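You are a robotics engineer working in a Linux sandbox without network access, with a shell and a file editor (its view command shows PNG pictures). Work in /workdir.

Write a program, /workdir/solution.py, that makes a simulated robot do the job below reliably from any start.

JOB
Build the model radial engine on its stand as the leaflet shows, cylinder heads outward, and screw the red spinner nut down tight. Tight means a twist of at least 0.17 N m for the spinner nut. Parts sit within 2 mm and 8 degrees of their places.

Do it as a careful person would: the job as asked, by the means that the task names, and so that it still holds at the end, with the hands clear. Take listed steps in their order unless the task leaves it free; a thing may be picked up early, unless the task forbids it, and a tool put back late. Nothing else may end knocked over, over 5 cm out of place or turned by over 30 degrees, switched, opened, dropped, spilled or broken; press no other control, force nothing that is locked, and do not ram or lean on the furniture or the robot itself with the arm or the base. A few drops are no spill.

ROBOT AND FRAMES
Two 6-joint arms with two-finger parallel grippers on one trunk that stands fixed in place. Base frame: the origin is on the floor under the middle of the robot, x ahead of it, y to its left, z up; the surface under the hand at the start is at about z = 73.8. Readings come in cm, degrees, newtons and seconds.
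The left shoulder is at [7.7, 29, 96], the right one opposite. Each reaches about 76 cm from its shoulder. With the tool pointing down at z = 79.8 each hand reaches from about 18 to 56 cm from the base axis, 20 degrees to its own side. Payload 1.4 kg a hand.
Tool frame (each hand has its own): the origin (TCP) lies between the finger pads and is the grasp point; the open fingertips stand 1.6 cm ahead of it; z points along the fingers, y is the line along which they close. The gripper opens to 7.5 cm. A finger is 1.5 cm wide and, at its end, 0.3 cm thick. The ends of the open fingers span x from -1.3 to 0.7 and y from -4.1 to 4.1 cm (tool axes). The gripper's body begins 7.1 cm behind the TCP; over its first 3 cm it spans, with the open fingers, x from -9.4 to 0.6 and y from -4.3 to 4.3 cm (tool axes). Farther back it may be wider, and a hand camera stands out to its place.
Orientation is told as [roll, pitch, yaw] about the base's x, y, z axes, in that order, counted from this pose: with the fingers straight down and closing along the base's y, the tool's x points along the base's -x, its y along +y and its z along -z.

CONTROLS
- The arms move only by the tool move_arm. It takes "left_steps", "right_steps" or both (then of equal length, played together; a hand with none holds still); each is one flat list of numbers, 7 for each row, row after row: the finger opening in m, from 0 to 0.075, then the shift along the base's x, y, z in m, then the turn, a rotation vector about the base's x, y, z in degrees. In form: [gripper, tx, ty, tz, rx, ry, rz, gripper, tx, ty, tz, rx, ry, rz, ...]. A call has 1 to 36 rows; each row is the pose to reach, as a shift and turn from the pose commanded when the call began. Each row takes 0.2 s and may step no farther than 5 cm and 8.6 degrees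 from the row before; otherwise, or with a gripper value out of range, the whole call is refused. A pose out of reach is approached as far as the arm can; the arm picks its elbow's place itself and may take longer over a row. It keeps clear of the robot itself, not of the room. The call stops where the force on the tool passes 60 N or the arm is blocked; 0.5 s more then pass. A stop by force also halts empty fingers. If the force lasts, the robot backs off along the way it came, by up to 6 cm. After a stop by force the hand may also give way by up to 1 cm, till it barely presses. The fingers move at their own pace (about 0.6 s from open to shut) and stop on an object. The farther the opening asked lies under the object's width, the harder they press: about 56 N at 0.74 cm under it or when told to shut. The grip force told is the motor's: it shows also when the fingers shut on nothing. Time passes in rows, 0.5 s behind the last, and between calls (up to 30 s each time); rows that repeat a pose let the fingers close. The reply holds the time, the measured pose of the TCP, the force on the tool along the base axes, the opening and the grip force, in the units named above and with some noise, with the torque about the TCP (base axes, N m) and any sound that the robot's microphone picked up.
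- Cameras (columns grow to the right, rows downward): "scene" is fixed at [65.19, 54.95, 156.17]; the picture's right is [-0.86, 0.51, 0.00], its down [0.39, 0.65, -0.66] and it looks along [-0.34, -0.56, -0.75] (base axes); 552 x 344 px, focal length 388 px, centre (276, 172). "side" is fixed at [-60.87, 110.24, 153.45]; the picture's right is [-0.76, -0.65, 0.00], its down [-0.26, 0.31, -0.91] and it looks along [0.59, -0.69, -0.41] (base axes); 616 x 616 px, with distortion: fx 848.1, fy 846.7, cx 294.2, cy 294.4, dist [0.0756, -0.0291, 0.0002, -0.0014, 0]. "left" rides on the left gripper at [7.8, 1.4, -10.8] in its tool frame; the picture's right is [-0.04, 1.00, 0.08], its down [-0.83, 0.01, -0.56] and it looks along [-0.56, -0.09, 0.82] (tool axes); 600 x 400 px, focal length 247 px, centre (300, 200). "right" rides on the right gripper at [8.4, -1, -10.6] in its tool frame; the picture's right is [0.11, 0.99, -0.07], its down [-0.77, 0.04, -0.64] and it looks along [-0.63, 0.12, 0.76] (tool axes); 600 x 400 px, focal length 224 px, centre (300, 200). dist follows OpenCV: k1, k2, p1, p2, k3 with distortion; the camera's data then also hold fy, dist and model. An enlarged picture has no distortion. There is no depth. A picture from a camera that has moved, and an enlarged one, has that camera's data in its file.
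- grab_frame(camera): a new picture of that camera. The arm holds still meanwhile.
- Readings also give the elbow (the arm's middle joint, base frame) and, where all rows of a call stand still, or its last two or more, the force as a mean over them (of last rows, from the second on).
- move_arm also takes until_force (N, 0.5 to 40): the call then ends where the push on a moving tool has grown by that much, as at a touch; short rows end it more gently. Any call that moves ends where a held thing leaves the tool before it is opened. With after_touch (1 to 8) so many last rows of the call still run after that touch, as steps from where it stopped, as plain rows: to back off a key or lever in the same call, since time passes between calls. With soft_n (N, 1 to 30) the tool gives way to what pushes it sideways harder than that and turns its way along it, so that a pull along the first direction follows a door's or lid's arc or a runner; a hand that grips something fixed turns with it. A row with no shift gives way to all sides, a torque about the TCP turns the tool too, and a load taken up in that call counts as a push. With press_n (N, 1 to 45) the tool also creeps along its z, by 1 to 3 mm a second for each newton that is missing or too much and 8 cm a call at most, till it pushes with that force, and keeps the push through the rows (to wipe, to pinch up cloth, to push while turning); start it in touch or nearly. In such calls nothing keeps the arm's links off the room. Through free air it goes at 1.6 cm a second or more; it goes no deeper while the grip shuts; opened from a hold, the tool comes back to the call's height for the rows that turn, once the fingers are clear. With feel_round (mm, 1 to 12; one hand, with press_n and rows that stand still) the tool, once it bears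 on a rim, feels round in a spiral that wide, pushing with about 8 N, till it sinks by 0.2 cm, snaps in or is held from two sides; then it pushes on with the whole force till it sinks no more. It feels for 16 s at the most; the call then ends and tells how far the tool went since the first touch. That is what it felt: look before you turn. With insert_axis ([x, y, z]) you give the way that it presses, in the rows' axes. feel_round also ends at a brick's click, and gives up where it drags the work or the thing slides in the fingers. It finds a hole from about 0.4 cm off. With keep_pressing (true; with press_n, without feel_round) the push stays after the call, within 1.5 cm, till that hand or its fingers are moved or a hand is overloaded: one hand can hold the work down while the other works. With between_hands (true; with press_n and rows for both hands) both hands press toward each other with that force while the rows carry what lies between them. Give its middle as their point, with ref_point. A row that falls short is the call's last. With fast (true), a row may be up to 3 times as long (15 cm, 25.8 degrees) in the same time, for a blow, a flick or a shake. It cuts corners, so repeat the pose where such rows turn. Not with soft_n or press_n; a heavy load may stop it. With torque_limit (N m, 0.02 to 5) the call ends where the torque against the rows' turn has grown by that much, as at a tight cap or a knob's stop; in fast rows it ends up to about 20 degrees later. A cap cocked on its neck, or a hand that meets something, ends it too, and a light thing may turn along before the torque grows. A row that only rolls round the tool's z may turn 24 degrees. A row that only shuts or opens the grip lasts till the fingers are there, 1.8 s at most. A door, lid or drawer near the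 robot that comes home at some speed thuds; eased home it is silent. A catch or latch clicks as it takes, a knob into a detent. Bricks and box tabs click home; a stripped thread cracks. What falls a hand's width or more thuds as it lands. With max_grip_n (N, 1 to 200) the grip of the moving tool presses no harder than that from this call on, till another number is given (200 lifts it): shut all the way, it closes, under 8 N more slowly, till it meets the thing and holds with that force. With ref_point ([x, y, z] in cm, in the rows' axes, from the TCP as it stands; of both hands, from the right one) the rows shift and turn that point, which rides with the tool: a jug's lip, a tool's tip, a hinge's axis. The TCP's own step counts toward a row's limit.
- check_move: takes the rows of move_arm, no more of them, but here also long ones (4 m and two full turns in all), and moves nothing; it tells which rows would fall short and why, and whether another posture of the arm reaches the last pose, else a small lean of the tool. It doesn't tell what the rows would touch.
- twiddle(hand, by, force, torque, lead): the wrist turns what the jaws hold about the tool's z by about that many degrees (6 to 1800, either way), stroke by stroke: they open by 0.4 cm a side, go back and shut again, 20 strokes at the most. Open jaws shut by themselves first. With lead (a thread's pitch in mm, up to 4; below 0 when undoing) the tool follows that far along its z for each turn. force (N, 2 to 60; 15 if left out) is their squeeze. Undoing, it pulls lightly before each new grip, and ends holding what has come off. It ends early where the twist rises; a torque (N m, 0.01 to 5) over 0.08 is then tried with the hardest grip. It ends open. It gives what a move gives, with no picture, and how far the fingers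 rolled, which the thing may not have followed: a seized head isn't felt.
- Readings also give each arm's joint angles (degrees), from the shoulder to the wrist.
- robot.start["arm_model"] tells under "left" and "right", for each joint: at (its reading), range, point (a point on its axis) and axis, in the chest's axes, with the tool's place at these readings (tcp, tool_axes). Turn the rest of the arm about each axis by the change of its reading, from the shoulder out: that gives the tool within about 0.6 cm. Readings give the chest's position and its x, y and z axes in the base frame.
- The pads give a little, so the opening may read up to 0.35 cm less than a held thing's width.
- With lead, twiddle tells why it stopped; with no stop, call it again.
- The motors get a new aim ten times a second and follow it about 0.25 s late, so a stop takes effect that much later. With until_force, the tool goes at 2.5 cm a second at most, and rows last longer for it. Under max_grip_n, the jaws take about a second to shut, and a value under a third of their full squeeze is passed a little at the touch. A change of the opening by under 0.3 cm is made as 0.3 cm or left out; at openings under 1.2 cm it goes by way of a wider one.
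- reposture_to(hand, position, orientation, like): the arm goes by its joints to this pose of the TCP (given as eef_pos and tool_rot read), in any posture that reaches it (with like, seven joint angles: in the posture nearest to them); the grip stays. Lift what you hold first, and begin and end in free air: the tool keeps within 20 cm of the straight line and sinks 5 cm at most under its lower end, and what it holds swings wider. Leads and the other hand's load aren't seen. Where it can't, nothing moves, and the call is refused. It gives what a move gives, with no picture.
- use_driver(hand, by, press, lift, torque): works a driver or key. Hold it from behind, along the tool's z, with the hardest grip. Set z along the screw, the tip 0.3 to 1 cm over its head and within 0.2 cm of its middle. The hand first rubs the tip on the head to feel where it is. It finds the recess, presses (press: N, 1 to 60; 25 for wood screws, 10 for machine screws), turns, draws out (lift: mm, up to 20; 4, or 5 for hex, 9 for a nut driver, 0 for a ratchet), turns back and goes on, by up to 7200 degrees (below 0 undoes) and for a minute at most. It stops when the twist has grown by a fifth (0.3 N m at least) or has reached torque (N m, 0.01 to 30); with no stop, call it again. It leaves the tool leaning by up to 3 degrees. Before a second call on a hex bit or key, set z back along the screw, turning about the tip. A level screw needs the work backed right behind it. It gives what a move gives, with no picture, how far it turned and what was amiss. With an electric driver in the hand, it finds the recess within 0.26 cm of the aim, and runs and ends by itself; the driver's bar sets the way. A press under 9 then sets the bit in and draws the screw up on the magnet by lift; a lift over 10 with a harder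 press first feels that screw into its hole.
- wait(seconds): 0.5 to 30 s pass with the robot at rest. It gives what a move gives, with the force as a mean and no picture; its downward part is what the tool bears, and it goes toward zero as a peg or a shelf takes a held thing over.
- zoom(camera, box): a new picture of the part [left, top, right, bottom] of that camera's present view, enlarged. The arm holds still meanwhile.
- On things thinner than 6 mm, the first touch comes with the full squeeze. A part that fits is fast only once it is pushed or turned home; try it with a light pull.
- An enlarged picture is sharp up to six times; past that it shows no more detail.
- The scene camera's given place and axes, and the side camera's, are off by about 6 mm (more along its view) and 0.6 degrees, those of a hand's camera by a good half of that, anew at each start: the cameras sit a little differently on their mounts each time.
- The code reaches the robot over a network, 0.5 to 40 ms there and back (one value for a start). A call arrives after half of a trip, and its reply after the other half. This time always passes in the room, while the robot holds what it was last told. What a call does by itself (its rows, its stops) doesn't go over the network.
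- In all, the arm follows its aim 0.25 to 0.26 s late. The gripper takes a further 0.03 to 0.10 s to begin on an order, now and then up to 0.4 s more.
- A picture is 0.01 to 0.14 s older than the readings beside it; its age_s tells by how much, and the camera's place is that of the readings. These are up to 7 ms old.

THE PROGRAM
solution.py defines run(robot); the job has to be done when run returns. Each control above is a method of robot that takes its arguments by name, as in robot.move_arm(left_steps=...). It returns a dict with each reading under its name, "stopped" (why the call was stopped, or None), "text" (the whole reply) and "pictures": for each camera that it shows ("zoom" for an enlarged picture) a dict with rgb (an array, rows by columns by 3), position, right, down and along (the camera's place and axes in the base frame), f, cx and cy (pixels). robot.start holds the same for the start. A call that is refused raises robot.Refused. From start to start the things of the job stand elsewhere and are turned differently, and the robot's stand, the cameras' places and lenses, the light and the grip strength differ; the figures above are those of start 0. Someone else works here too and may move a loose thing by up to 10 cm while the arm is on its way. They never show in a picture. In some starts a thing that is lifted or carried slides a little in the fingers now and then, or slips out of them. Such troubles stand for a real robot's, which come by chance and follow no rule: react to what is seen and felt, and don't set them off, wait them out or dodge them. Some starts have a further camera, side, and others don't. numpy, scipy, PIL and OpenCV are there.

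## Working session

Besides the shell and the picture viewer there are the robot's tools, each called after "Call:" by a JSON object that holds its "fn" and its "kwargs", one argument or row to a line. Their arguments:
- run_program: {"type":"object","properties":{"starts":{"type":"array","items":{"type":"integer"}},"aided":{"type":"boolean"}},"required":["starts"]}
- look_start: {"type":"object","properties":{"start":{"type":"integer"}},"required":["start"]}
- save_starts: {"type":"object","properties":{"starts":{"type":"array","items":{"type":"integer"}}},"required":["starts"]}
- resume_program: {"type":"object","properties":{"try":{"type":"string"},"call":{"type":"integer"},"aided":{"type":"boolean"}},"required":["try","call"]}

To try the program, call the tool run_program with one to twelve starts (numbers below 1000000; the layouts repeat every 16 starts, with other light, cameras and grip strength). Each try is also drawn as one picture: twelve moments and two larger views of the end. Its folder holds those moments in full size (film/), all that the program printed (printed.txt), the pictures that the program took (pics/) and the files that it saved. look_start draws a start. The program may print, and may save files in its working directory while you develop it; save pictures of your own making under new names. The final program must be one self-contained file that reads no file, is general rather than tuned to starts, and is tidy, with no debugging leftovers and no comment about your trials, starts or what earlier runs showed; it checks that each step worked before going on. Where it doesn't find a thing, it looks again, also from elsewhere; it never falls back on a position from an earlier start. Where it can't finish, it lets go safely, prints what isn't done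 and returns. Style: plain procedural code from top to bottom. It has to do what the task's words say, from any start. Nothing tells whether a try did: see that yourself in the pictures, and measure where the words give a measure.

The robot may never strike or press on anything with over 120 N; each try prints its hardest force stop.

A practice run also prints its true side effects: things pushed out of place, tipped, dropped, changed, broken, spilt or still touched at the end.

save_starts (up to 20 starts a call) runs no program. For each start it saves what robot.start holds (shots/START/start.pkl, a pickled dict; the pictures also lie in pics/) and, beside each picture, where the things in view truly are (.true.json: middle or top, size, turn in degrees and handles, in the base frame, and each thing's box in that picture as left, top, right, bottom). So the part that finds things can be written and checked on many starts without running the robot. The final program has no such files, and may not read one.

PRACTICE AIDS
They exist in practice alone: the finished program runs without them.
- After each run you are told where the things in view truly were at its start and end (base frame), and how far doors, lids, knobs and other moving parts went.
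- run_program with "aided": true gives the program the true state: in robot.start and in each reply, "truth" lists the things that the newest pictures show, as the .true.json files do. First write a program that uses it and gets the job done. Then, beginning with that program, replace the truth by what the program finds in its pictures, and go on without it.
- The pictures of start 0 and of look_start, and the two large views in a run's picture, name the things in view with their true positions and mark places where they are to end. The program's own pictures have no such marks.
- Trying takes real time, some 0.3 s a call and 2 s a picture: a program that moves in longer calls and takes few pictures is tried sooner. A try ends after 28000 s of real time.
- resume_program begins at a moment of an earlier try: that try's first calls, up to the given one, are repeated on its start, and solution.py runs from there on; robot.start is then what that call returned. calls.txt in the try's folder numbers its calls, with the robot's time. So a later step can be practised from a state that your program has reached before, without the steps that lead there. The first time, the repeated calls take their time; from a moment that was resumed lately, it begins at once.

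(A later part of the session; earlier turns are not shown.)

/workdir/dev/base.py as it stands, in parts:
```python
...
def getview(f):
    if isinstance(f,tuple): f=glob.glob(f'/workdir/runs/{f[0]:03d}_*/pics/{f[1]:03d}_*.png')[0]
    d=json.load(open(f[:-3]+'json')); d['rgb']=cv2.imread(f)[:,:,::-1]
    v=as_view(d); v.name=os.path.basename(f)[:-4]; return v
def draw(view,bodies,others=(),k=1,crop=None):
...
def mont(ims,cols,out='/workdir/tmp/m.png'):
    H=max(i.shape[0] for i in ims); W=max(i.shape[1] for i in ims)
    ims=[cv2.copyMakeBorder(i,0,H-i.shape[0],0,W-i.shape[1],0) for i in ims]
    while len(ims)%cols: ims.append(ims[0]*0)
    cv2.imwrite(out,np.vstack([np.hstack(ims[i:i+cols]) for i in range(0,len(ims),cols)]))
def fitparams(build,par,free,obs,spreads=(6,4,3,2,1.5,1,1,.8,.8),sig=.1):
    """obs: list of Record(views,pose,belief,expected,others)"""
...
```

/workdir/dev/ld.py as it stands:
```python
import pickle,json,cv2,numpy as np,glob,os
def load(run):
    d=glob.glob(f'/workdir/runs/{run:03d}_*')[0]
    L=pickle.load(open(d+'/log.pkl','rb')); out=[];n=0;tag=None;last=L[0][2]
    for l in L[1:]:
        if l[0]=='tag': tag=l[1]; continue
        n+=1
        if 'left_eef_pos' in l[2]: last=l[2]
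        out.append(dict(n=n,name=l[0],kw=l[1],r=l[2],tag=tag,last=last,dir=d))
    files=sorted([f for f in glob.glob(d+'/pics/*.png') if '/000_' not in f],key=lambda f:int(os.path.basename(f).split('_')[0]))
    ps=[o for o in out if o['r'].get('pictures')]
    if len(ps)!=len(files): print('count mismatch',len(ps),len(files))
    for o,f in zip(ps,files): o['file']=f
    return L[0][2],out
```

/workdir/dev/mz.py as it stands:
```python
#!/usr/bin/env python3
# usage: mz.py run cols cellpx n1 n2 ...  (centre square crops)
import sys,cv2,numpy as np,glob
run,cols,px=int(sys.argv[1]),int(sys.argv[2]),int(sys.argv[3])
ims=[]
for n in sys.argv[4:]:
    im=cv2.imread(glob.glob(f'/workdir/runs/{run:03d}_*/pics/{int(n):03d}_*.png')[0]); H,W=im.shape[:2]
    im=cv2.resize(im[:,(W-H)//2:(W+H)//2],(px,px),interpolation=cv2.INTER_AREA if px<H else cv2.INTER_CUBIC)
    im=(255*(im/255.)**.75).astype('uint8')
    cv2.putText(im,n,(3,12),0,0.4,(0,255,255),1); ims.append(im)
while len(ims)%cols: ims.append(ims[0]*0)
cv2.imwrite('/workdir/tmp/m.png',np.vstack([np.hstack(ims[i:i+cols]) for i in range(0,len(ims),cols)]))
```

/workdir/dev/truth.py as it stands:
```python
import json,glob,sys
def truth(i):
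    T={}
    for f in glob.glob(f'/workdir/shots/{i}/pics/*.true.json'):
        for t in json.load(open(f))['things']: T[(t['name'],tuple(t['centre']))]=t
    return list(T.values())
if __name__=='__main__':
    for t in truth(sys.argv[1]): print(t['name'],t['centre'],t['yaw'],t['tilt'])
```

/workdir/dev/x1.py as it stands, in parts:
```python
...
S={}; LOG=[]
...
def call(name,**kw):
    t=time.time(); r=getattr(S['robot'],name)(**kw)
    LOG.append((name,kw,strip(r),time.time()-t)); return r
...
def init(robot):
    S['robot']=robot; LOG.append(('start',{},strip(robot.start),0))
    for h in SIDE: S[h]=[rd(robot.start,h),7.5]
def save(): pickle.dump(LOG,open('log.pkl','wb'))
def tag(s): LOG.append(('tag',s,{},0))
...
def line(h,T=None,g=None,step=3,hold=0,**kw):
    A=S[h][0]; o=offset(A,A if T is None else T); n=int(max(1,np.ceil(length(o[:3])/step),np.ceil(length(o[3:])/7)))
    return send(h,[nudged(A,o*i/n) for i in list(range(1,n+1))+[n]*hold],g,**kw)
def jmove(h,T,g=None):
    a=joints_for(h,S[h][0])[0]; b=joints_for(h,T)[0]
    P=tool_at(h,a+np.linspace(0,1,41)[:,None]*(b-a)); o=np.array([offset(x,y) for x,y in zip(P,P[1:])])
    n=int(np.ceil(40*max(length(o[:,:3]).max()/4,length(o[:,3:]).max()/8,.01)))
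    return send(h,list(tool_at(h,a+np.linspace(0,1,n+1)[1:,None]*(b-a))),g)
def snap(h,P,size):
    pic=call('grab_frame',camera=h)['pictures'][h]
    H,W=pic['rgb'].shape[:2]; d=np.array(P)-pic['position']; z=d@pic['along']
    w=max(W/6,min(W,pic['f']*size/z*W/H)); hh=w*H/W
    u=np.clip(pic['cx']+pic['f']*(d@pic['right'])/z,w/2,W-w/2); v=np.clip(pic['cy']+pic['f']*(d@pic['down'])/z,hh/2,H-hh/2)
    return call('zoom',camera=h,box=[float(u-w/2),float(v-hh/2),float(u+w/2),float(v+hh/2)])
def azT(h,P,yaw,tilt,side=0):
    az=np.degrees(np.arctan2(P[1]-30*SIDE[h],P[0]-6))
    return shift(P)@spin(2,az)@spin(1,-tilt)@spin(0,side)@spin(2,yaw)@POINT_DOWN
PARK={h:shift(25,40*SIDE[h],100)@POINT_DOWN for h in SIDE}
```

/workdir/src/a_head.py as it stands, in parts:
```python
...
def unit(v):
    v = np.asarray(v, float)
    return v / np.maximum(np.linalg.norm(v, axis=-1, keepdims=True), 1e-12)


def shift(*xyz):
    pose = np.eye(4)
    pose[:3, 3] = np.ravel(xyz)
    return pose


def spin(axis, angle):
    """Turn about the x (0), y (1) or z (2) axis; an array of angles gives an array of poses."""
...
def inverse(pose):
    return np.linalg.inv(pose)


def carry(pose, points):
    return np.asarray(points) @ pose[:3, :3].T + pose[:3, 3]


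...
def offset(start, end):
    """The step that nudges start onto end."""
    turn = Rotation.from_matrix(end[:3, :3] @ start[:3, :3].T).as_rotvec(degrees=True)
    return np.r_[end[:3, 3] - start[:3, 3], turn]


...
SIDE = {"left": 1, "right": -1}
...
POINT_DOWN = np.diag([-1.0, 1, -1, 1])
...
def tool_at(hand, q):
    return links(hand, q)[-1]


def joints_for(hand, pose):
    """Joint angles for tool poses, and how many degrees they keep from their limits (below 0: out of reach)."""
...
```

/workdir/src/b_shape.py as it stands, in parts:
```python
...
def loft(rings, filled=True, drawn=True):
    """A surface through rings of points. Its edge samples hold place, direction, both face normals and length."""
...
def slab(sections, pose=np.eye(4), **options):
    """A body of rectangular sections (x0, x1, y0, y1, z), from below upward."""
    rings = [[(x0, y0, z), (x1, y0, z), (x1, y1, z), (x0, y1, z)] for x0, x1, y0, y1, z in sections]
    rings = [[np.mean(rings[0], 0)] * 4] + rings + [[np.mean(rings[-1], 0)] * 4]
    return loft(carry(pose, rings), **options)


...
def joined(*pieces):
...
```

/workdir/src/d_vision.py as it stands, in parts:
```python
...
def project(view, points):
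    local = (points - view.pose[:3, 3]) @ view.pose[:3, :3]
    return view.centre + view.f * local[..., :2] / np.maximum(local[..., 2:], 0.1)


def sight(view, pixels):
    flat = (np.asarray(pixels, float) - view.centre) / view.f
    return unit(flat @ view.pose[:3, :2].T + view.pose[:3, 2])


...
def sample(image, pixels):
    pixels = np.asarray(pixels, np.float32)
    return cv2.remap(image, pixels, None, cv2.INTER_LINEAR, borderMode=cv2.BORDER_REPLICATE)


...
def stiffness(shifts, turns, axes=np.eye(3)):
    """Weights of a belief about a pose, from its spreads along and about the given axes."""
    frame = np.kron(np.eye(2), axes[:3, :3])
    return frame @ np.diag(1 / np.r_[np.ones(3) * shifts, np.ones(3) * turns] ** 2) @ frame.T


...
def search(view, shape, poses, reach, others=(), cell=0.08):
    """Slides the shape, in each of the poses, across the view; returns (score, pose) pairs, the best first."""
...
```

Call:
{"fn": "run_program", "kwargs": {
  "starts": [2]
}}

```text
start 2: the program crashed; ended at 81 s after 105 calls; force stops 0; side effects: none; picture: runs/007_start2/film.png
truly, at the start (base frame, cm): engine stand middle [42.1, -8.2, 77.6], turned -93.0 degrees; model crankshaft middle [56.3, 21.7, 79.5], turned 123.0 degrees; finned cylinder middle [44.3, -46.0, 76.1], turned 150.0 degrees; finned cylinder middle [28.0, -18.7, 76.1], turned 63.0 degrees; finned cylinder middle [51.0, 28.1, 76.1], turned 173.0 degrees; finned cylinder middle [40.2, 19.5, 76.1], turned 158.0 degrees; finned cylinder middle [21.7, -21.3, 76.1], turned -50.0 degrees; finned cylinder middle [53.8, 12.1, 76.1], turned -94.0 degrees; finned cylinder middle [34.9, 13.0, 76.1], turned -112.0 degrees; finned cylinder middle [45.2, -35.4, 76.1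], turned -77.0 degrees; finned cylinder middle [26.0, -8.3, 76.1], turned 10.0 degrees; ignition ring middle [37.0, -30.4, 75.1], turned -106.0 degrees; large brass gear middle [29.5, 1.8, 75.3], turned -146.0 degrees; gear cover middle [31.7, -40.9, 75.3], turned 46.0 degrees; small steel gear middle [21.3, -39.8, 75.2], turned 22.0 degrees; nose case middle [30.3, -26.2, 75.3], turned 127.0 degrees
truly, at the end (base frame, cm): engine stand middle [42.1, -8.2, 77.6], turned -93.0 degrees; model crankshaft middle [56.3, 21.7, 79.5], turned 123.0 degrees; finned cylinder middle [44.3, -46.0, 76.1], turned 150.0 degrees; finned cylinder middle [28.0, -18.7, 76.1], turned 63.0 degrees; finned cylinder middle [51.0, 28.1, 76.1], turned 173.0 degrees; finned cylinder middle [40.2, 19.5, 76.1], turned 158.0 degrees; finned cylinder middle [21.7, -21.3, 76.1], turned -50.0 degrees; finned cylinder middle [53.8, 12.1, 76.1], turned -94.0 degrees; finned cylinder middle [34.9, 13.0, 76.1], turned -112.0 degrees; finned cylinder middle [45.2, -35.4, 76.1], turned -77.0 degrees; finned cylinder middle [26.0, -8.3, 76.1], turned 10.0 degrees; ignition ring middle [37.0, -30.4, 75.1], turned -106.0 degrees; large brass gear middle [29.5, 1.8, 75.3], turned -146.0 degrees; gear cover middle [31.7, -40.9, 75.3], turned 46.0 degrees; small steel gear middle [21.3, -39.8, 75.2], turned 22.0 degrees; nose case middle [30.3, -26.2, 75.3], turned 127.0 degrees
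Traceback (most recent call last):
  File "solution.py", line 174, in run
    send(h,[tool_at(h,q+B*a) for a in [0]+list(amps)+[0]])
    ~~~~^^^^^^^^^^^^^^^^^^^^^^^^^^^^^^^^^^^^^^^^^^^^^^^^^^
  File "solution.py", line 137, in send
    r=call('move_arm',**{h+'_steps':[float(x) for x in rows]},**kw); S[h]=[T,g]; LOG[-1][2]['aim']=T
  File "solution.py", line 122, in call
    t=time.time(); r=getattr(S['robot'],name)(**kw)
                     ~~~~~~~~~~~~~~~~~~~~~~~~^^^^^^
Refused: row 3 steps farther than a row can; nothing moved
```

```bash
cd /workdir; cat >> dev/base.py <<'E'
def rd(r,h):
    T=shift(r[h+'_eef_pos']); T[:3,:3]=Rotation.from_euler('xyz',r[h+'_tool_rot'],degrees=True).as_matrix(); return T@POINT_DOWN
E
python3 -c "import matplotlib" ; cat > tmp/r.py <<'E'
exec(open('/workdir/dev/base.py').read())
s0,L=load(7); h='right'
M=[o for o in L if o['tag']=='ramp']
c=np.array([joints_for(h,o['r']['aim'])[0] for o in M]); q=np.array([joints_for(h,rd(o['r'],h))[0] for o in M])
for j in range(6): print(j,' '.join(f'{x*100:.0f}' for x in (c-q)[10:85:1,j]))
E
python3 tmp/r.py
```

```text
0 35 28 31 19 35 16 25 39 22 17 15 27 15 19 23 31 20 10 8 1 -4 -12 -19 -14 -24 -11 -18 -15 -24 -33 -21 -24 -12 -13 -21 -5 -15 -30 -30 -22 -26 -9 -13 -22 -28 -14 -21 -29 -21 -23 -30 -28 -35 -17 -16 -21 -11 -22 -28 -35 -15 -17 -21 -25 -13 -18 -10 -7 -11 -7 10 13 24 31 40
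1 73 72 83 81 77 86 81 47 66 78 69 78 83 72 64 86 70 45 40 23 27 20 -5 -1 -21 -28 -32 -50 -52 -62 -79 -91 -88 -105 -109 -106 -117 -105 -121 -90 -95 -102 -125 -134 -106 -111 -121 -105 -113 -117 -103 -112 -126 -93 -103 -108 -112 -124 -137 -121 -106 -117 -99 -124 -119 -108 -81 -83 -66 -56 -42 -32 -28 -13 -11
2 23 10 22 19 6 8 21 16 18 -3 -5 6 22 19 18 -6 -10 -5 -18 -15 -23 -35 -23 -22 -22 -33 -24 -12 -14 -29 -30 -8 -22 -24 -7 -2 -10 -33 -14 -23 -21 -18 9 2 -27 -28 -13 -11 2 -11 -28 -34 -34 -40 -12 47 39 27 24 2 -10 3 -12 9 -16 0 -11 3 16 16 -21 -7 9 7 32
3 4 11 16 35 31 42 43 2 23 32 -5 3 12 28 17 50 30 -1 -3 -20 -7 -5 -33 -7 -28 -34 -37 -53 -26 -31 -48 -58 -28 -38 -43 -32 -42 -31 -53 -38 -37 -17 -40 -52 -31 -40 -45 -33 -29 -34 -30 -34 -51 -24 -31 -53 -46 -52 -65 -48 -38 -50 -19 -36 -32 -38 -2 -14 -5 6 27 12 12 29 14
4 46 29 44 22 45 19 35 41 32 36 26 46 42 38 42 52 41 29 30 20 15 -5 -16 -17 -28 -7 -23 -9 -33 -42 -22 -27 -17 -26 -30 -22 -30 -46 -55 -28 -32 -6 -23 -38 -39 -16 -30 -33 -27 -24 -38 -46 -49 -22 -33 -46 -21 -31 -43 -55 -26 -31 -47 -53 -29 -38 -34 -29 -19 -12 3 18 26 35 41
5 53 57 30 39 55 27 26 42 44 40 49 60 19 33 38 56 45 35 23 16 1 -17 -24 -20 -30 -37 -44 -22 -32 -40 -38 -42 -21 -22 -31 -35 -26 -41 -51 -15 -20 -34 -38 -18 -25 -31 -39 -10 -24 -25 -33 -42 -20 -25 -26 -14 -25 -36 -14 -22 -34 -38 -6 -11 -20 -28 -21 -7 -1 4 22 27 38 45 55Traceback (most recent call last):
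  File "<string>", line 1, in <module>
    import matplotlib
ModuleNotFoundError: No module named 'matplotlib'
```

```bash
cd /workdir; cat > tmp/r.py <<'E'
exec(open('/workdir/dev/base.py').read())
s0,L=load(7); h='right'
M=[o for o in L if o['tag']=='ramp']
c=np.array([joints_for(h,o['r']['aim'])[0] for o in M]); q=np.array([np.delete(o['r'][h+'_joint angles'],2) for o in M])
def jac(h,q): G=tool_at(h,q); return np.array([offset(G,tool_at(h,q+e*.01))/.01 for e in np.eye(6)]).T
for i in range(14,62):
    r=M[i]['r']; J=jac(h,q[i]); J[:3]*=.573
    tau=J.T@np.r_[r[h+'_wrist_force'],r[h+'_torque']]
    print(f'{(c[i]-c[0])[0]:.1f}',' '.join(f'{x:4.1f}' for x in q[i]-c[0]),'|',' '.join(f'{x:5.2f}' for x in tau),'|',' '.join(f'{x:5.2f}' for x in r[h+'_eef_pos']-r['aim'][:3,3]))
E
python3 tmp/r.py
```

```text
1.4  1.1  0.6  1.4  1.0  0.9  0.8 | -0.33  0.50  1.44  1.10  0.14  0.02 |  0.33  0.02  0.53
1.5  1.4  0.7  1.4  1.1  1.2  1.2 | -0.22  0.02  1.27  1.19  0.15 -0.02 |  0.35  0.13  0.60
1.6  1.4  0.8  1.4  1.1  1.2  1.3 | -0.56 -0.62 -0.21  0.14  0.28 -0.10 |  0.41  0.16  0.61
1.7  1.4  1.2  1.6  1.6  1.2  1.3 | -0.38  0.69  1.77  1.26  0.08  0.02 |  0.25 -0.06  0.37
1.8  1.6  1.1  1.6  1.6  1.5  1.4 |  0.22 -0.13  0.02  0.10 -0.08 -0.04 |  0.31  0.09  0.50
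1.9  1.7  1.1  1.9  1.6  1.5  1.5 | -0.36 -0.64 -1.44 -1.00  0.12 -0.08 |  0.24  0.10  0.49
2.0  1.9  1.3  2.1  2.0  1.7  1.5 | -0.07 -0.53 -0.30  0.07  0.06 -0.06 |  0.10 -0.01  0.44
2.1  1.9  1.3  2.1  2.0  1.7  1.5 | -0.11 -0.16  0.18  0.28  0.03 -0.05 |  0.21  0.02  0.53
2.2  2.1  1.3  2.1  2.0  1.8  2.0 | -0.32 -0.63 -0.31  0.12  0.11 -0.08 |  0.26  0.18  0.62
2.3  2.1  1.6  2.1  2.0  1.9  2.0 | -0.24 -0.47 -0.29  0.01  0.13 -0.11 |  0.31  0.16  0.53
2.4  2.2  1.7  2.3  2.2  2.0  2.0 |  0.10  0.19  0.87  0.71 -0.07 -0.02 |  0.27  0.11  0.47
2.5  2.2  1.7  2.5  2.1  2.0  2.0 |  0.25 -0.36 -0.17  0.07 -0.11 -0.04 |  0.33  0.10  0.51
2.4  2.3  1.7  2.5  2.2  2.0  2.0 | -0.44 -0.01  0.74  0.74  0.18 -0.11 |  0.19  0.07  0.40
2.3  2.2  1.8  2.3  2.3  2.0  2.0 | -0.21  0.42  1.21  0.89  0.03 -0.00 |  0.05  0.02  0.28
2.2  2.2  1.8  2.3  2.3  1.9  2.0 |  0.11  0.33  1.00  0.76 -0.04  0.01 | -0.04 -0.01  0.19
2.1  2.1  1.8  2.3  2.3  1.9  2.0 | -0.18  0.52  1.18  0.82  0.05 -0.01 | -0.12 -0.04  0.10
2.0  2.0  1.8  2.2  2.1  1.9  2.0 | -0.25  0.24  0.41  0.27  0.12 -0.03 | -0.12 -0.00  0.10
1.9  2.0  1.8  2.2  2.0  1.9  2.0 |  0.27 -0.21 -0.21 -0.03 -0.06  0.02 | -0.19 -0.04 -0.00
1.8  2.0  1.8  2.1  2.1  1.9  1.9 | -0.19  0.52  1.06  0.71  0.09 -0.02 | -0.28 -0.07 -0.10
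1.7  1.9  1.7  1.9  1.8  1.9  1.9 |  0.22 -0.19 -1.27 -1.08 -0.05  0.02 | -0.16 -0.03 -0.09
1.6  1.9  1.8  1.9  1.9  1.9  1.9 |  0.06  0.40  0.69  0.42 -0.03  0.06 | -0.28 -0.06 -0.21
1.5  1.7  1.8  1.9  1.8  1.6  1.9 | -0.11  0.05  0.38  0.34  0.08  0.04 | -0.35 -0.14 -0.30
1.4  1.6  1.8  1.5  1.9  1.6  1.8 |  0.21  0.32  0.67  0.44 -0.08  0.06 | -0.33 -0.12 -0.29
1.3  1.5  1.7  1.5  1.7  1.4  1.5 |  0.49  0.42  0.56  0.26 -0.19  0.13 | -0.36 -0.13 -0.37
1.2  1.5  1.7  1.4  1.5  1.5  1.5 |  0.45 -0.22 -1.14 -0.96 -0.16  0.04 | -0.28 -0.07 -0.40
1.1  1.5  1.8  1.3  1.5  1.5  1.5 |  0.16  0.42  0.64  0.36 -0.10  0.05 | -0.40 -0.10 -0.52
1.0  1.2  1.7  1.3  1.5  1.2  1.4 |  0.29  0.41  0.69  0.43 -0.14  0.09 | -0.47 -0.18 -0.64
0.9  1.2  1.7  1.0  1.5  1.2  1.3 |  0.27  0.84  0.67  0.14 -0.14  0.06 | -0.43 -0.13 -0.63
0.8  1.0  1.7  1.0  1.0  0.9  1.0 | -0.01 -0.04 -0.87 -0.80  0.01  0.05 | -0.34 -0.16 -0.68
0.7  0.8  1.7  1.0  1.1  0.9  0.9 |  0.53  0.62  0.33 -0.05 -0.21  0.08 | -0.40 -0.22 -0.80
0.6  0.9  1.7  0.6  1.1  0.9  0.9 |  0.30  1.00  0.77  0.13 -0.13  0.08 | -0.37 -0.14 -0.76
0.5  0.6  1.5  0.6  0.8  0.7  0.9 |  0.30 -0.07 -0.88 -0.80 -0.07  0.03 | -0.26 -0.17 -0.73
0.4  0.6  1.5  0.6  0.8  0.7  0.7 |  0.06  0.41  0.48  0.23  0.03  0.01 | -0.37 -0.19 -0.84
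0.3  0.6  1.4  0.6  0.7  0.7  0.7 |  0.21  0.22 -0.61 -0.73 -0.02  0.02 | -0.45 -0.16 -0.85
0.2  0.5  1.4  0.4  0.7  0.7  0.7 |  0.11  0.73  0.55  0.08 -0.06  0.04 | -0.46 -0.18 -0.89
0.1  0.3  0.9  0.4  0.4  0.4  0.3 |  0.28 -0.59 -2.09 -1.67 -0.07 -0.05 | -0.40 -0.15 -0.72
0.0  0.3  1.0  0.1  0.5  0.3  0.2 |  0.39  1.19  1.14  0.38 -0.16  0.09 | -0.40 -0.12 -0.74
-0.1 -0.0  0.9 -0.0  0.1  0.0  0.2 |  0.14  0.22 -0.34 -0.46 -0.01  0.02 | -0.31 -0.10 -0.79
-0.2 -0.0  1.0 -0.2  0.2  0.0  0.1 |  0.60  0.58  0.57  0.22 -0.21  0.08 | -0.29 -0.12 -0.84
-0.3 -0.1  1.0 -0.2  0.2  0.0 -0.2 |  0.05  1.04  0.56 -0.06 -0.07  0.09 | -0.38 -0.16 -0.93
-0.4 -0.1  0.7 -0.2 -0.0  0.0 -0.1 |  0.45  0.09 -0.65 -0.69 -0.14  0.02 | -0.42 -0.13 -0.86
-0.5 -0.3  0.6 -0.2 -0.1 -0.4 -0.2 | -0.07  0.57  0.26 -0.06  0.07  0.00 | -0.44 -0.18 -0.91
-0.6 -0.4  0.6 -0.5 -0.1 -0.4 -0.2 |  0.06  0.63  0.49  0.10 -0.00  0.02 | -0.41 -0.14 -0.91
-0.7 -0.4  0.4 -0.6 -0.3 -0.4 -0.6 |  0.28  0.13 -0.39 -0.47 -0.05  0.02 | -0.35 -0.06 -0.79
-0.8 -0.6  0.3 -0.7 -0.6 -0.6 -0.6 | -0.15  0.62  1.05  0.64 -0.01 -0.01 | -0.28 -0.05 -0.80
-0.9 -0.6  0.2 -0.7 -0.6 -0.7 -0.6 |  0.02  0.29 -0.03 -0.21 -0.01  0.01 | -0.37 -0.08 -0.89
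-1.0 -0.7  0.0 -0.7 -0.7 -0.7 -0.6 |  0.28  0.28 -0.50 -0.64 -0.07 -0.01 | -0.41 -0.09 -0.86
-1.1 -0.8  0.1 -0.8 -0.7 -0.7 -0.7 | -0.11  0.77  0.26 -0.19  0.10 -0.01 | -0.45 -0.15 -0.96
```

```bash
cd /workdir; python3 - <<'E'
exec(open('/workdir/dev/base.py').read())
v=getview((6,68)); d=sight(v,[185,185]); print(v.pose[:3,3]+d*(75.6-v.pose[2,3])/d[2]+[.3,.3,0])
E
cat src/a_head.py dev/x1.py > solution.py; cat >> solution.py <<'E'
def toolT(p,z,x):
    z=unit(z); x=unit(np.array(x)-z*(z@x)); T=shift(p); T[:3,:3]=np.c_[x,np.cross(z,x),z]; return T
def run(robot):
    init(robot)
    try:
        rng=np.random.default_rng(0)
        for h in PARK: jmove(h,PARK[h])
        h='left'; P=np.array([40,30,92.])
        for yaw,g in((20,4),(65,4),(110,4),(110,7.5),(-25,4),(-70,4)):
            G=shift(P)@spin(2,yaw)@POINT_DOWN
            jmove(h,G,g); line(h,hold=2); tag(('finger',h,g))
            snap('side',carry(G,[-2,0,-3]),14); snap('side',carry(G,[0,0,-12]),32); snap('left',carry(G,[0,0,-2]),10)
        P=np.array([42,2,100.]); G=toolT(P,[.5,-1,0],[0,0,-1]); jmove(h,G,4); tag(('finger',h,4))
        for p,z in(([47,-9,108],[.3,1,0]),([34,-6,104],[1,.5,0]),([43,-9,106],[.7,1,0])):
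            jmove('right',toolT(p,z,[0,0,-1])); snap('right',carry(G,[-1,0,-2]),10)
        for h in ('right','left'): jmove(h,PARK[h])
        h='right'; P=np.array([24.5,-34,76])
        for yaw,tilt in((-80,0),(0,-15),(80,0),(80,-20)):
            jmove(h,azT(h,[25,-34,84],yaw,tilt)); tag('nut'); snap(h,P,6)
        snap('side',P,6)
        tag('body')
        jmove(h,shift(35,-30,90)@POINT_DOWN)
        for y,z,yaw,tilt in product((-5,-30,-48),(77,86,96),(0,-60,90),(0,-20)):
            A=shift(35,y,z)@spin(1,-tilt)@spin(2,yaw)@POINT_DOWN
            rows=[]
            for x in np.arange(0,24,1.):
                o=offset(S[h][0],shift(-x,0,0)@A); rows+=[.075,*(o[:3]/100),*o[3:]]
            r=call('check_move',right_steps=[float(x) for x in rows]); LOG[-1][2]['A']=(y,z,yaw,tilt)
        C=shift(42.1,-8.2,74.6)@spin(2,-93)
        def at(a,z): return shift(carry(C@spin(2,a),[8.43,0,z]))@POINT_DOWN
        tag('push')
        jmove(h,at(-90,10),0); line(h,at(-90,4.5),step=1)
        for a in range(-85,-50,5):
            r=line(h,at(a,4.5)); print(np.round(r['right_eef_pos']-at(a,4.5)[:3,3],1),r['right_wrist_force'])
        snap('scene',at(-80,4)[:3,3],10)
        line(h,at(-80,4.5)); line(h,at(-80,10))
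    finally: save()
E
```

```text
[ 23.561 -31.87   75.6  ]
```

Call:
{"fn": "run_program", "kwargs": {
  "starts": [2],
  "aided": true
}}

```text
start 2: the program ran to its end; ended at 64 s after 144 calls; force stops 0; side effects: none; picture: runs/008_start2/film.png
truly, at the start (base frame, cm): engine stand middle [42.1, -8.2, 77.6], turned -93.0 degrees; model crankshaft middle [56.3, 21.7, 79.5], turned 123.0 degrees; finned cylinder middle [44.3, -46.0, 76.1], turned 150.0 degrees; finned cylinder middle [28.0, -18.7, 76.1], turned 63.0 degrees; finned cylinder middle [51.0, 28.1, 76.1], turned 173.0 degrees; finned cylinder middle [40.2, 19.5, 76.1], turned 158.0 degrees; finned cylinder middle [21.7, -21.3, 76.1], turned -50.0 degrees; finned cylinder middle [53.8, 12.1, 76.1], turned -94.0 degrees; finned cylinder middle [34.9, 13.0, 76.1], turned -112.0 degrees; finned cylinder middle [45.2, -35.4, 76.1], turned -77.0 degrees; finned cylinder middle [26.0, -8.3, 76.1], turned 10.0 degrees; ignition ring middle [37.0, -30.4, 75.1], turned -106.0 degrees; large brass gear middle [29.5, 1.8, 75.3], turned -146.0 degrees; gear cover middle [31.7, -40.9, 75.3], turned 46.0 degrees; small steel gear middle [21.3, -39.8, 75.2], turned 22.0 degrees; nose case middle [30.3, -26.2, 75.3], turned 127.0 degrees
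truly, at the end (base frame, cm): engine stand middle [42.1, -8.2, 77.6], turned -93.0 degrees; model crankshaft middle [56.3, 21.7, 79.5], turned 123.0 degrees; finned cylinder middle [44.3, -46.0, 76.1], turned 150.0 degrees; finned cylinder middle [28.0, -18.7, 76.1], turned 63.0 degrees; finned cylinder middle [51.0, 28.1, 76.1], turned 173.0 degrees; finned cylinder middle [40.2, 19.5, 76.1], turned 158.0 degrees; finned cylinder middle [21.7, -21.3, 76.1], turned -50.0 degrees; finned cylinder middle [53.8, 12.1, 76.1], turned -94.0 degrees; finned cylinder middle [34.9, 13.0, 76.1], turned -112.0 degrees; finned cylinder middle [45.2, -35.4, 76.1], turned -77.0 degrees; finned cylinder middle [26.0, -8.3, 76.1], turned 10.0 degrees; ignition ring middle [37.0, -30.4, 75.1], turned -106.0 degrees; large brass gear middle [29.5, 1.8, 75.3], turned -146.0 degrees; gear cover middle [31.7, -40.9, 75.3], turned 46.0 degrees; small steel gear middle [21.3, -39.8, 75.2], turned 22.0 degrees; nose case middle [30.3, -26.2, 75.3], turned 127.0 degrees
[-0.2  0.3  0.2] [0.9, 2.8, -0.2]
[-0.2  0.6  0.1] [1.7, 3.2, 0.6]
[-0.2  1.   0.1] [3.0, 4.0, 0.3]
[-0.2  1.2  0.1] [3.1, 4.9, 0.5]
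[-0.3  1.3  0.1] [2.4, 4.9, 1.0]
[-0.6  1.8  0.1] [0.4, 6.5, -0.8]
[-0.8  2.2  0.1] [-1.5, 6.1, -1.1]
```

```bash
cd /workdir; python3 - <<'E'
exec(open('/workdir/dev/base.py').read())
s0,L=load(8); import re
print([(o['kw']['camera'][:2]+os.path.basename(o['file'])[:3]) for o in L if o['name']=='zoom'])
out=[]
for o in L:
    if o['name']=='check_move':
        t=o['r']['text']; m=re.search(r'\(row (\d+): ([^;]*)',t)
        out.append(f"{o['r']['A']}:{36-int(m[1])}{'' if 'body' in m[2] else '?'}".replace(' ','') if m else f"{o['r']['A']}:ok".replace(' ',''))
print(' '.join(out)); print(t)
E
dev/mz.py 8 4 400 6 14 16 22 30 10 55 58 61 66 69 77
```

```text
['si007', 'si009', 'le011', 'si015', 'si017', 'le019', 'si024', 'si026', 'le028', 'si032', 'si034', 'le036', 'si041', 'si043', 'le045', 'si049', 'si051', 'le053', 'ri058', 'ri062', 'ri065', 'ri071', 'ri075', 'ri078', 'ri081', 'si083', 'sc151']
(-5,77,0,0):16 (-5,77,0,-20):15 (-5,77,-60,0):21 (-5,77,-60,-20):19 (-5,77,90,0):22 (-5,77,90,-20):20 (-5,86,0,0):16 (-5,86,0,-20):17 (-5,86,-60,0):20 (-5,86,-60,-20):20 (-5,86,90,0):20 (-5,86,90,-20):20 (-5,96,0,0):ok (-5,96,0,-20):35? (-5,96,-60,0):16? (-5,96,-60,-20):35? (-5,96,90,0):ok (-5,96,90,-20):35? (-30,77,0,0):20 (-30,77,0,-20):16 (-30,77,-60,0):21 (-30,77,-60,-20):19 (-30,77,90,0):22 (-30,77,90,-20):20 (-30,86,0,0):22 (-30,86,0,-20):18 (-30,86,-60,0):20 (-30,86,-60,-20):20 (-30,86,90,0):20 (-30,86,90,-20):20 (-30,96,0,0):14 (-30,96,0,-20):35? (-30,96,-60,0):16 (-30,96,-60,-20):35? (-30,96,90,0):16 (-30,96,90,-20):35? (-48,77,0,0):16 (-48,77,0,-20):15 (-48,77,-60,0):ok (-48,77,-60,-20):ok (-48,77,90,0):30? (-48,77,90,-20):23? (-48,86,0,0):ok (-48,86,0,-20):ok (-48,86,-60,0):ok (-48,86,-60,-20):ok (-48,86,90,0):30? (-48,86,90,-20):23? (-48,96,0,0):ok (-48,96,0,-20):35?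 (-48,96,-60,0):ok (-48,96,-60,-20):35? (-48,96,90,0):30? (-48,96,90,-20):35?
right hand would fall short: row 1, 2, 3, 4, 5, 6, 13, 14, 15, 16, 17, 18, 19, 20, 21, 22, 23, 24 (row 1: joint 4 at its end (1 is at the shoulder); short by 3.6 cm and 16.0 degrees; no clear posture reaches the last pose from here; it does with the tool turned by [-20.0, 21.0, 7.0] degrees about the base axes)Traceback (most recent call last):
  File "/workdir/dev/mz.py", line 7, in <module>
    im=cv2.imread(glob.glob(f'/workdir/runs/{run:03d}_*/pics/{int(n):03d}_*.png')[0]); H,W=im.shape[:2]
                  ~~~~~~~~~~~~~~~~~~~~~~~~~~~~~~~~~~~~~~~~~~~~~~~~~~~~~~~~~~~~~~~^^^
IndexError: list index out of range
```

View /workdir/tmp/m.png

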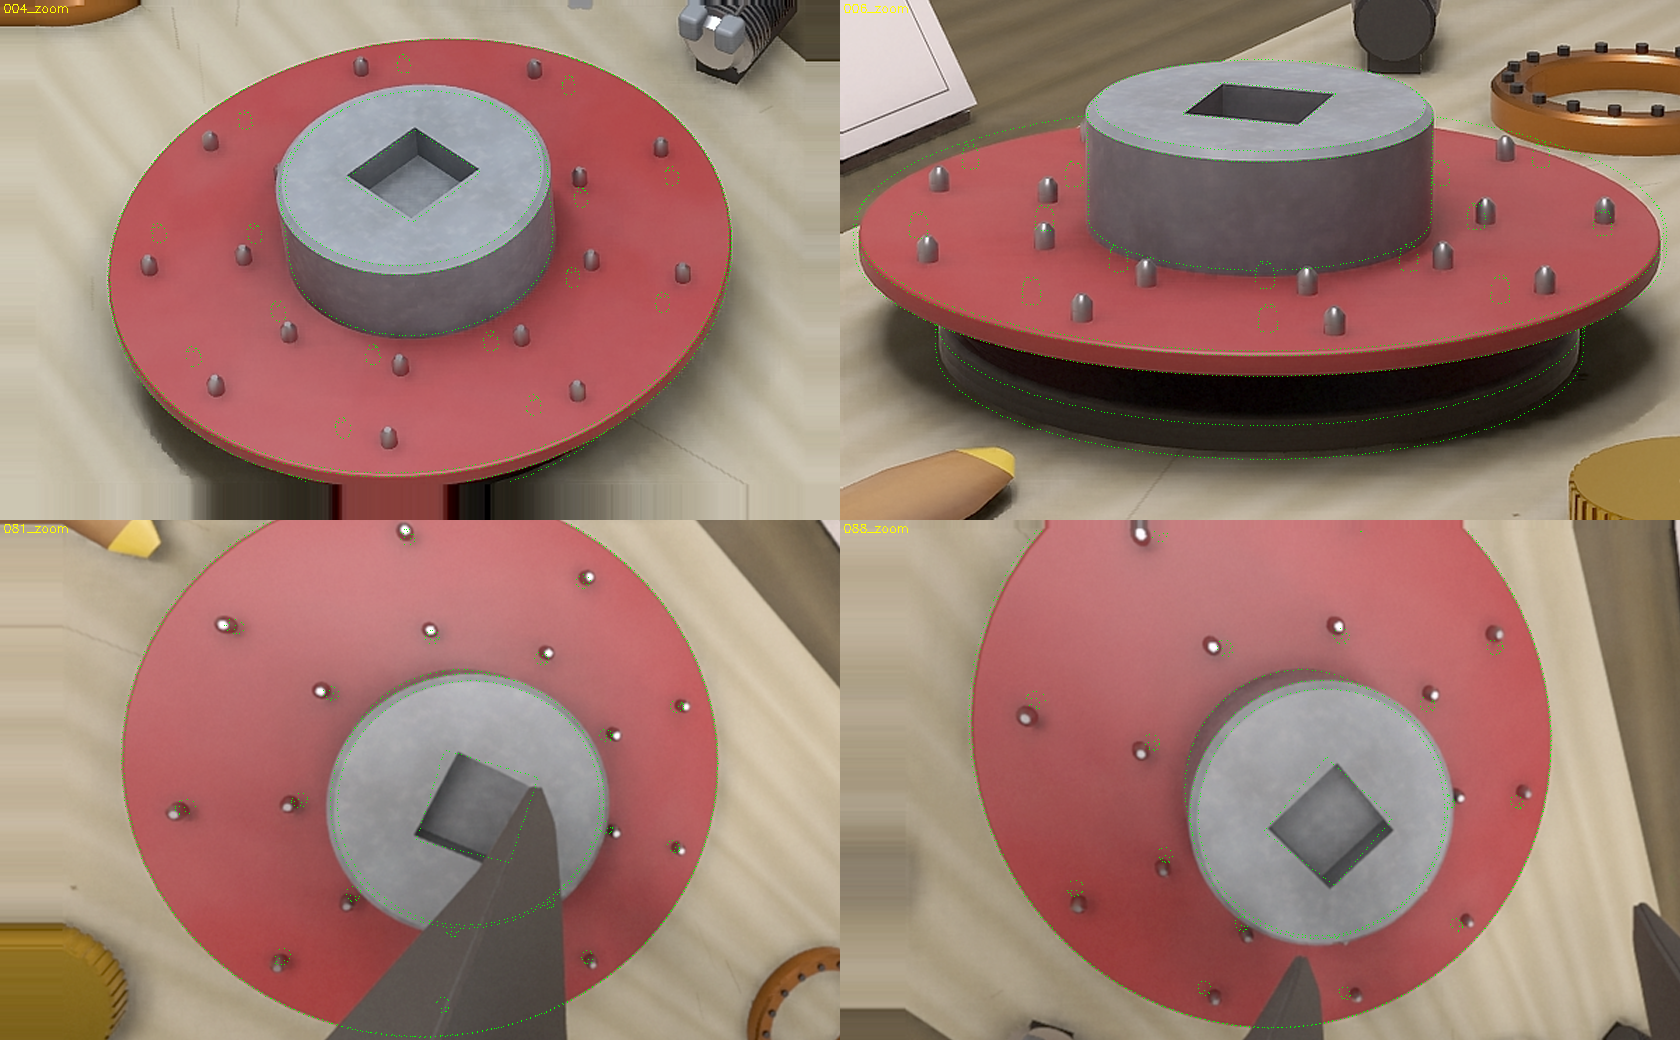

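```bash
cd /workdir; rm tmp/m.png; cat >> dev/base.py <<'E'
def rect(v,T,xr,yr,k,step=1):
    """rectify onto the xy plane of T"""
    X,Y=np.meshgrid(np.arange(xr[0],xr[1],1/k),np.arange(yr[0],yr[1],1/k))
    im=sample(np.ascontiguousarray(v.rgb[:,:,::-1]),project(v,carry(T,np.dstack([X,Y,0*X])))); im=(255*(im/255.)**.55).astype('uint8')
    for x in np.arange(np.ceil(xr[0]),xr[1],step):
        for y in np.arange(np.ceil(yr[0]),yr[1],step): cv2.circle(im,(int((x-xr[0])*k),int((y-yr[0])*k)),2 if x==0 or y==0 else 1,(0,255,0) if x%5 and y%5 else (0,0,255),-1)
    cv2.putText(im,v.name,(3,12),0,0.4,(0,255,255),1)
    return im
E
python3 - <<'E'
exec(open('/workdir/dev/base.py').read())
s0,L=load(8); Z={int(os.path.basename(o['file'])[:3]):o for o in L if 'file' in o}
def G(n): return rd(Z[n]['last'],'left')
XZ=spin(0,90); YZ=spin(2,90)@spin(0,90)
ims=[rect(getview((8,7)),G(7)@shift(0,2,0)@XZ,(-11,4),(-11,4),33),rect(getview((8,9)),G(7)@XZ,(-16,14),(-27,3),16.5),rect(getview((8,49)),G(49)@YZ,(-7.5,7.5),(-11,4),33),
rect(getview((8,58)),G(58)@shift(0,2,0)@XZ,(-7,3),(-7,3),50),rect(getview((8,34)),G(34)@shift(-4,0,0)@YZ,(-15,15),(-27,3),16.5),rect(getview((8,83)),shift(23.6,-31.9,74.6)@spin(0,-90),(-2.5,2.5),(-4,1),100,.5)]
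mont(ims,3)
E
```

```text
(no output)
```

View /workdir/tmp/m.png

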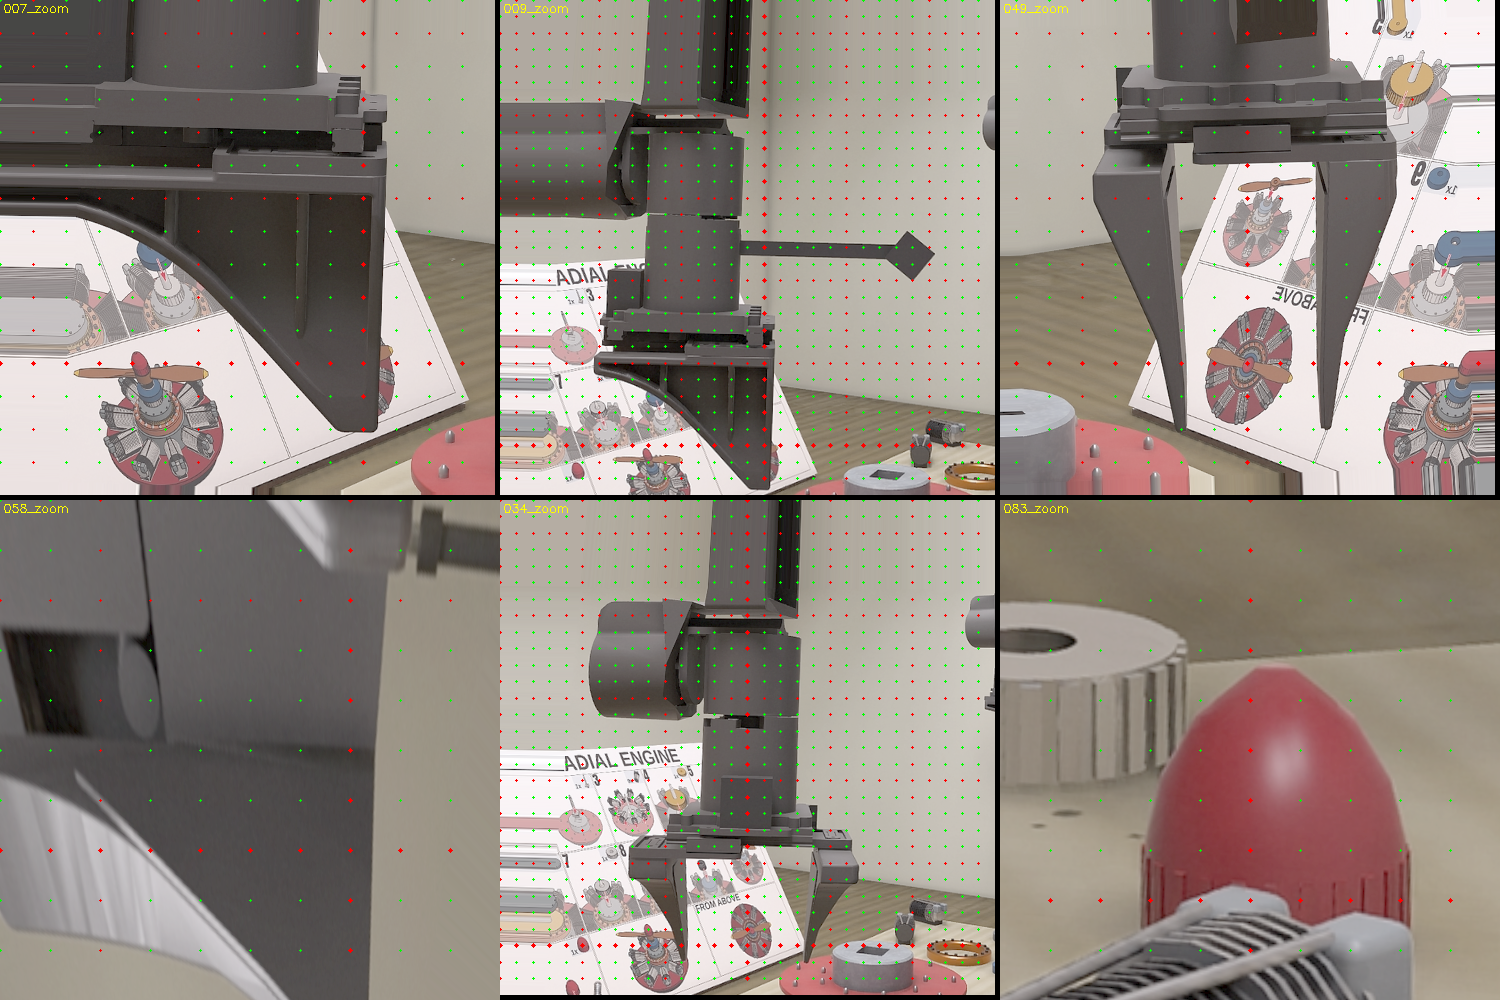

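```bash
cd /workdir; rm tmp/m.png; cat > tmp/fi.py <<'E'
exec(open('/workdir/dev/base.py').read())
def finger(xf,xt,b0,b1,b2,t0,t1,t2,zk,i1,i2,i0,z2):
    return joined(slab([(b2,xt,i2,t2,z2),(b1,(xf*2+xt)/3,i1,t1,zk),(b0,xf,i0,t0,1.5),(b0+.2,xf-.12,i0,t0-.06,1.6)]))
par=dict(xf=.45,xt=.6,b0=-.85,b1=-2.6,b2=-7.1,t0=.3,t1=.7,t2=2.3,zk=-.5,i1=.05,i2=.2,i0=0,z2=-5.3)
MIR=np.diag([1.,-1,1,1])
def mirror(v):
    w=Record(**vars(v)); w.smoothed={}; w.rgb=np.ascontiguousarray(v.rgb[:,::-1]); w.centre=np.array([v.rgb.shape[1]-1-v.centre[0],v.centre[1]]); w.pose=MIR@v.pose@np.diag([-1.,1,1,1]); return w
def both(v,G,gap):
    v.pose=inverse(G)@v.pose; w=mirror(v)
    for u in (v,w): u.pose=shift(0,-gap/2,0)@u.pose
    return [v,w]
s0,L=load(8); Z={int(os.path.basename(o['file'])[:3]):o for o in L if 'file' in o}
V=lambda n:both(getview((8,n)),rd(Z[n]['last'],'left'),Z[n]['last']['left_finger_gap'])
groups=[(sum([V(n) for n in(11,28,36,53)],[]),stiffness(.3,.35))]+[(V(n)[k:k+1],stiffness(1,2)) for n,k in((7,0),(49,0),(49,1),(41,0))]
for i in range(16):
    d=pickle.load(open(f'shots/{i}/start.pkl','rb'))
    for h in SIDE: groups.append((both(getview(f'shots/{i}/pics/000_{h}.png'),rd(d,h),7.5),stiffness(.3,.35)))
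sh=finger(**par); obs=[]
for vs,B in groups:
    r=max([fit(vs,sh,search(v,sh,[np.eye(4)],1.)[0][1],B,slack=.15,expected=np.eye(4)) for v in vs[:2]],key=lambda r:r.support)
    obs.append(Record(views=vs,pose=r.pose,belief=B,expected=np.eye(4),others=()))
par=fitparams(finger,par,[k for k in par if k not in('xf','i0','z2')],obs,spreads=(4,3,2,1.5,1,1,.8))
E=np.array([offset(np.eye(4),o.pose) for o in obs]); print(E[0],np.median(E[5:],0),E[5:].std(0)); sh=finger(**par)
print(np.round([fit(o.views,sh,o.pose,o.belief,slack=.02).support for o in obs],2))
mont([draw(o.views[k],[(sh,o.pose)],crop=(330,400)) for o,k in((obs[0],0),(obs[0],1),(obs[0],5),(obs[1],0))],4)
E
python3 tmp/fi.py
```

```text
xf=0.450,xt=0.525,b0=-0.864,b1=-2.921,b2=-7.145,t0=0.350,t1=0.685,t2=2.513,zk=-0.794,i1=0.089,i2=0.372,i0=0.000,z2=-5.300
sd xt:0.014 b0:0.036 b1:0.040 b2:0.026 t1:0.012 t2:0.011 zk:0.031
[ 0.282  0.205 -0.235 -0.426  0.533 -0.117] [ 0.156  0.004 -0.138  0.035 -0.007  0.028] [0.375 0.287 0.453 0.229 0.194 0.263]
[0.41 0.72 0.77 0.69 0.56 0.42 0.63 0.45 0.43 0.41 0.45 0.44 0.42 0.43 0.43 0.64 0.51 0.43 0.56 0.4  0.43 0.49 0.56 0.69 0.58 0.43 0.63 0.43 0.41 0.66 0.64 0.4  0.57
 0.47 0.51 0.49 0.42]
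```

View /workdir/tmp/m.png

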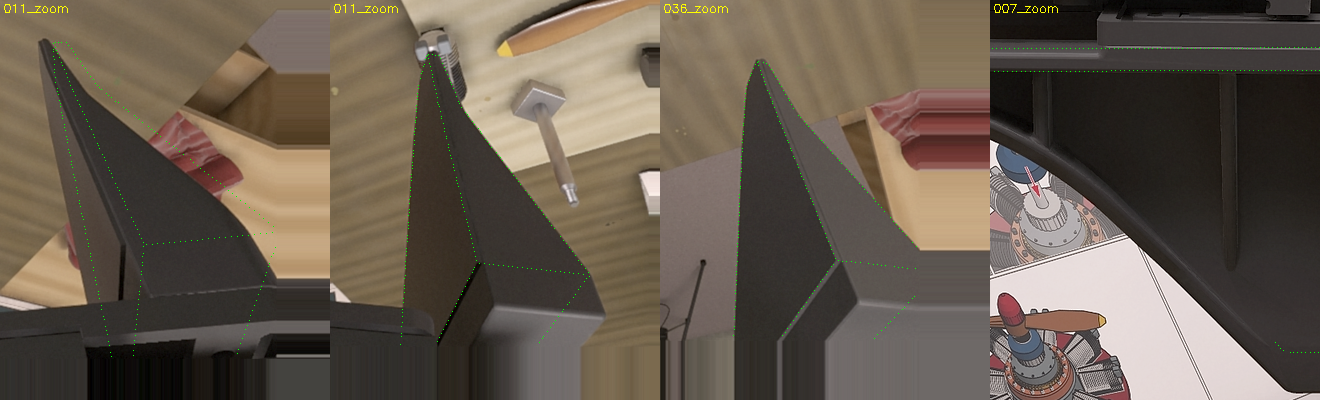

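```bash
cd /workdir; rm tmp/m.png; python3 - <<'E'
s=open('tmp/fi.py').read()
s=s.replace("return joined(slab([(b2,xt,i2,t2,z2),(b1,(xf*2+xt)/3,i1,t1,zk),(b0,xf,i0,t0,1.5),(b0+.2,xf-.12,i0,t0-.06,1.6)]))","return joined(loft([[(x0, y0, z), (x1, y0, z), (x1, y1, z), (x0, y1 if z>z2 else t1+.3, z)] for x0, x1, y0, y1, z in [(b2,xt,i2,t2,z2),(b1,(xf*2+xt)/3,i1,t1,zk),(b0,xf,i0,t0,1.45),(b0+.25,xf-.15,i0+.02,t0-.08,1.6),(0,0,.1,.1,1.6)]]))")
s=s.replace("fit(vs,sh,search(v,sh,[np.eye(4)],1.)[0][1],B,slack=.15,expected=np.eye(4)) for v in vs[:2]]","fit(vs,sh,search(v,sh,[shift(unit(v.pose[:3,3])*d)],1.)[0][1],B,slack=.25,expected=np.eye(4)) for v in vs[:2] for d in(-.6,0,.6)]")
open('tmp/fi.py','w').write(s)
E
python3 tmp/fi.py
```

```text
xf=0.450,xt=0.467,b0=-0.823,b1=-2.784,b2=-7.136,t0=0.294,t1=0.662,t2=2.493,zk=-0.805,i1=0.076,i2=0.380,i0=0.000,z2=-5.300
sd xt:0.021 b0:0.019 b1:0.031 b2:0.058 t1:0.011 t2:0.022 zk:0.031 i2:0.014
[ 1.236 -0.359 -1.768  0.645  0.224 -0.014] [ 0.205 -0.071  0.109 -0.02   0.053 -0.035] [0.628 0.368 0.966 0.136 0.13  0.267]
[0.41 0.85 0.85 0.9  0.61 0.69 0.76 0.7  0.52 0.52 0.86 0.52 0.83 0.48 0.7  0.8  0.76 0.88 0.87 0.51 0.53 0.57 0.69 0.86 0.85 0.43 0.87 0.46 0.47 0.85 0.86 0.47 0.8
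 0.88 0.72 0.59 0.72]
```

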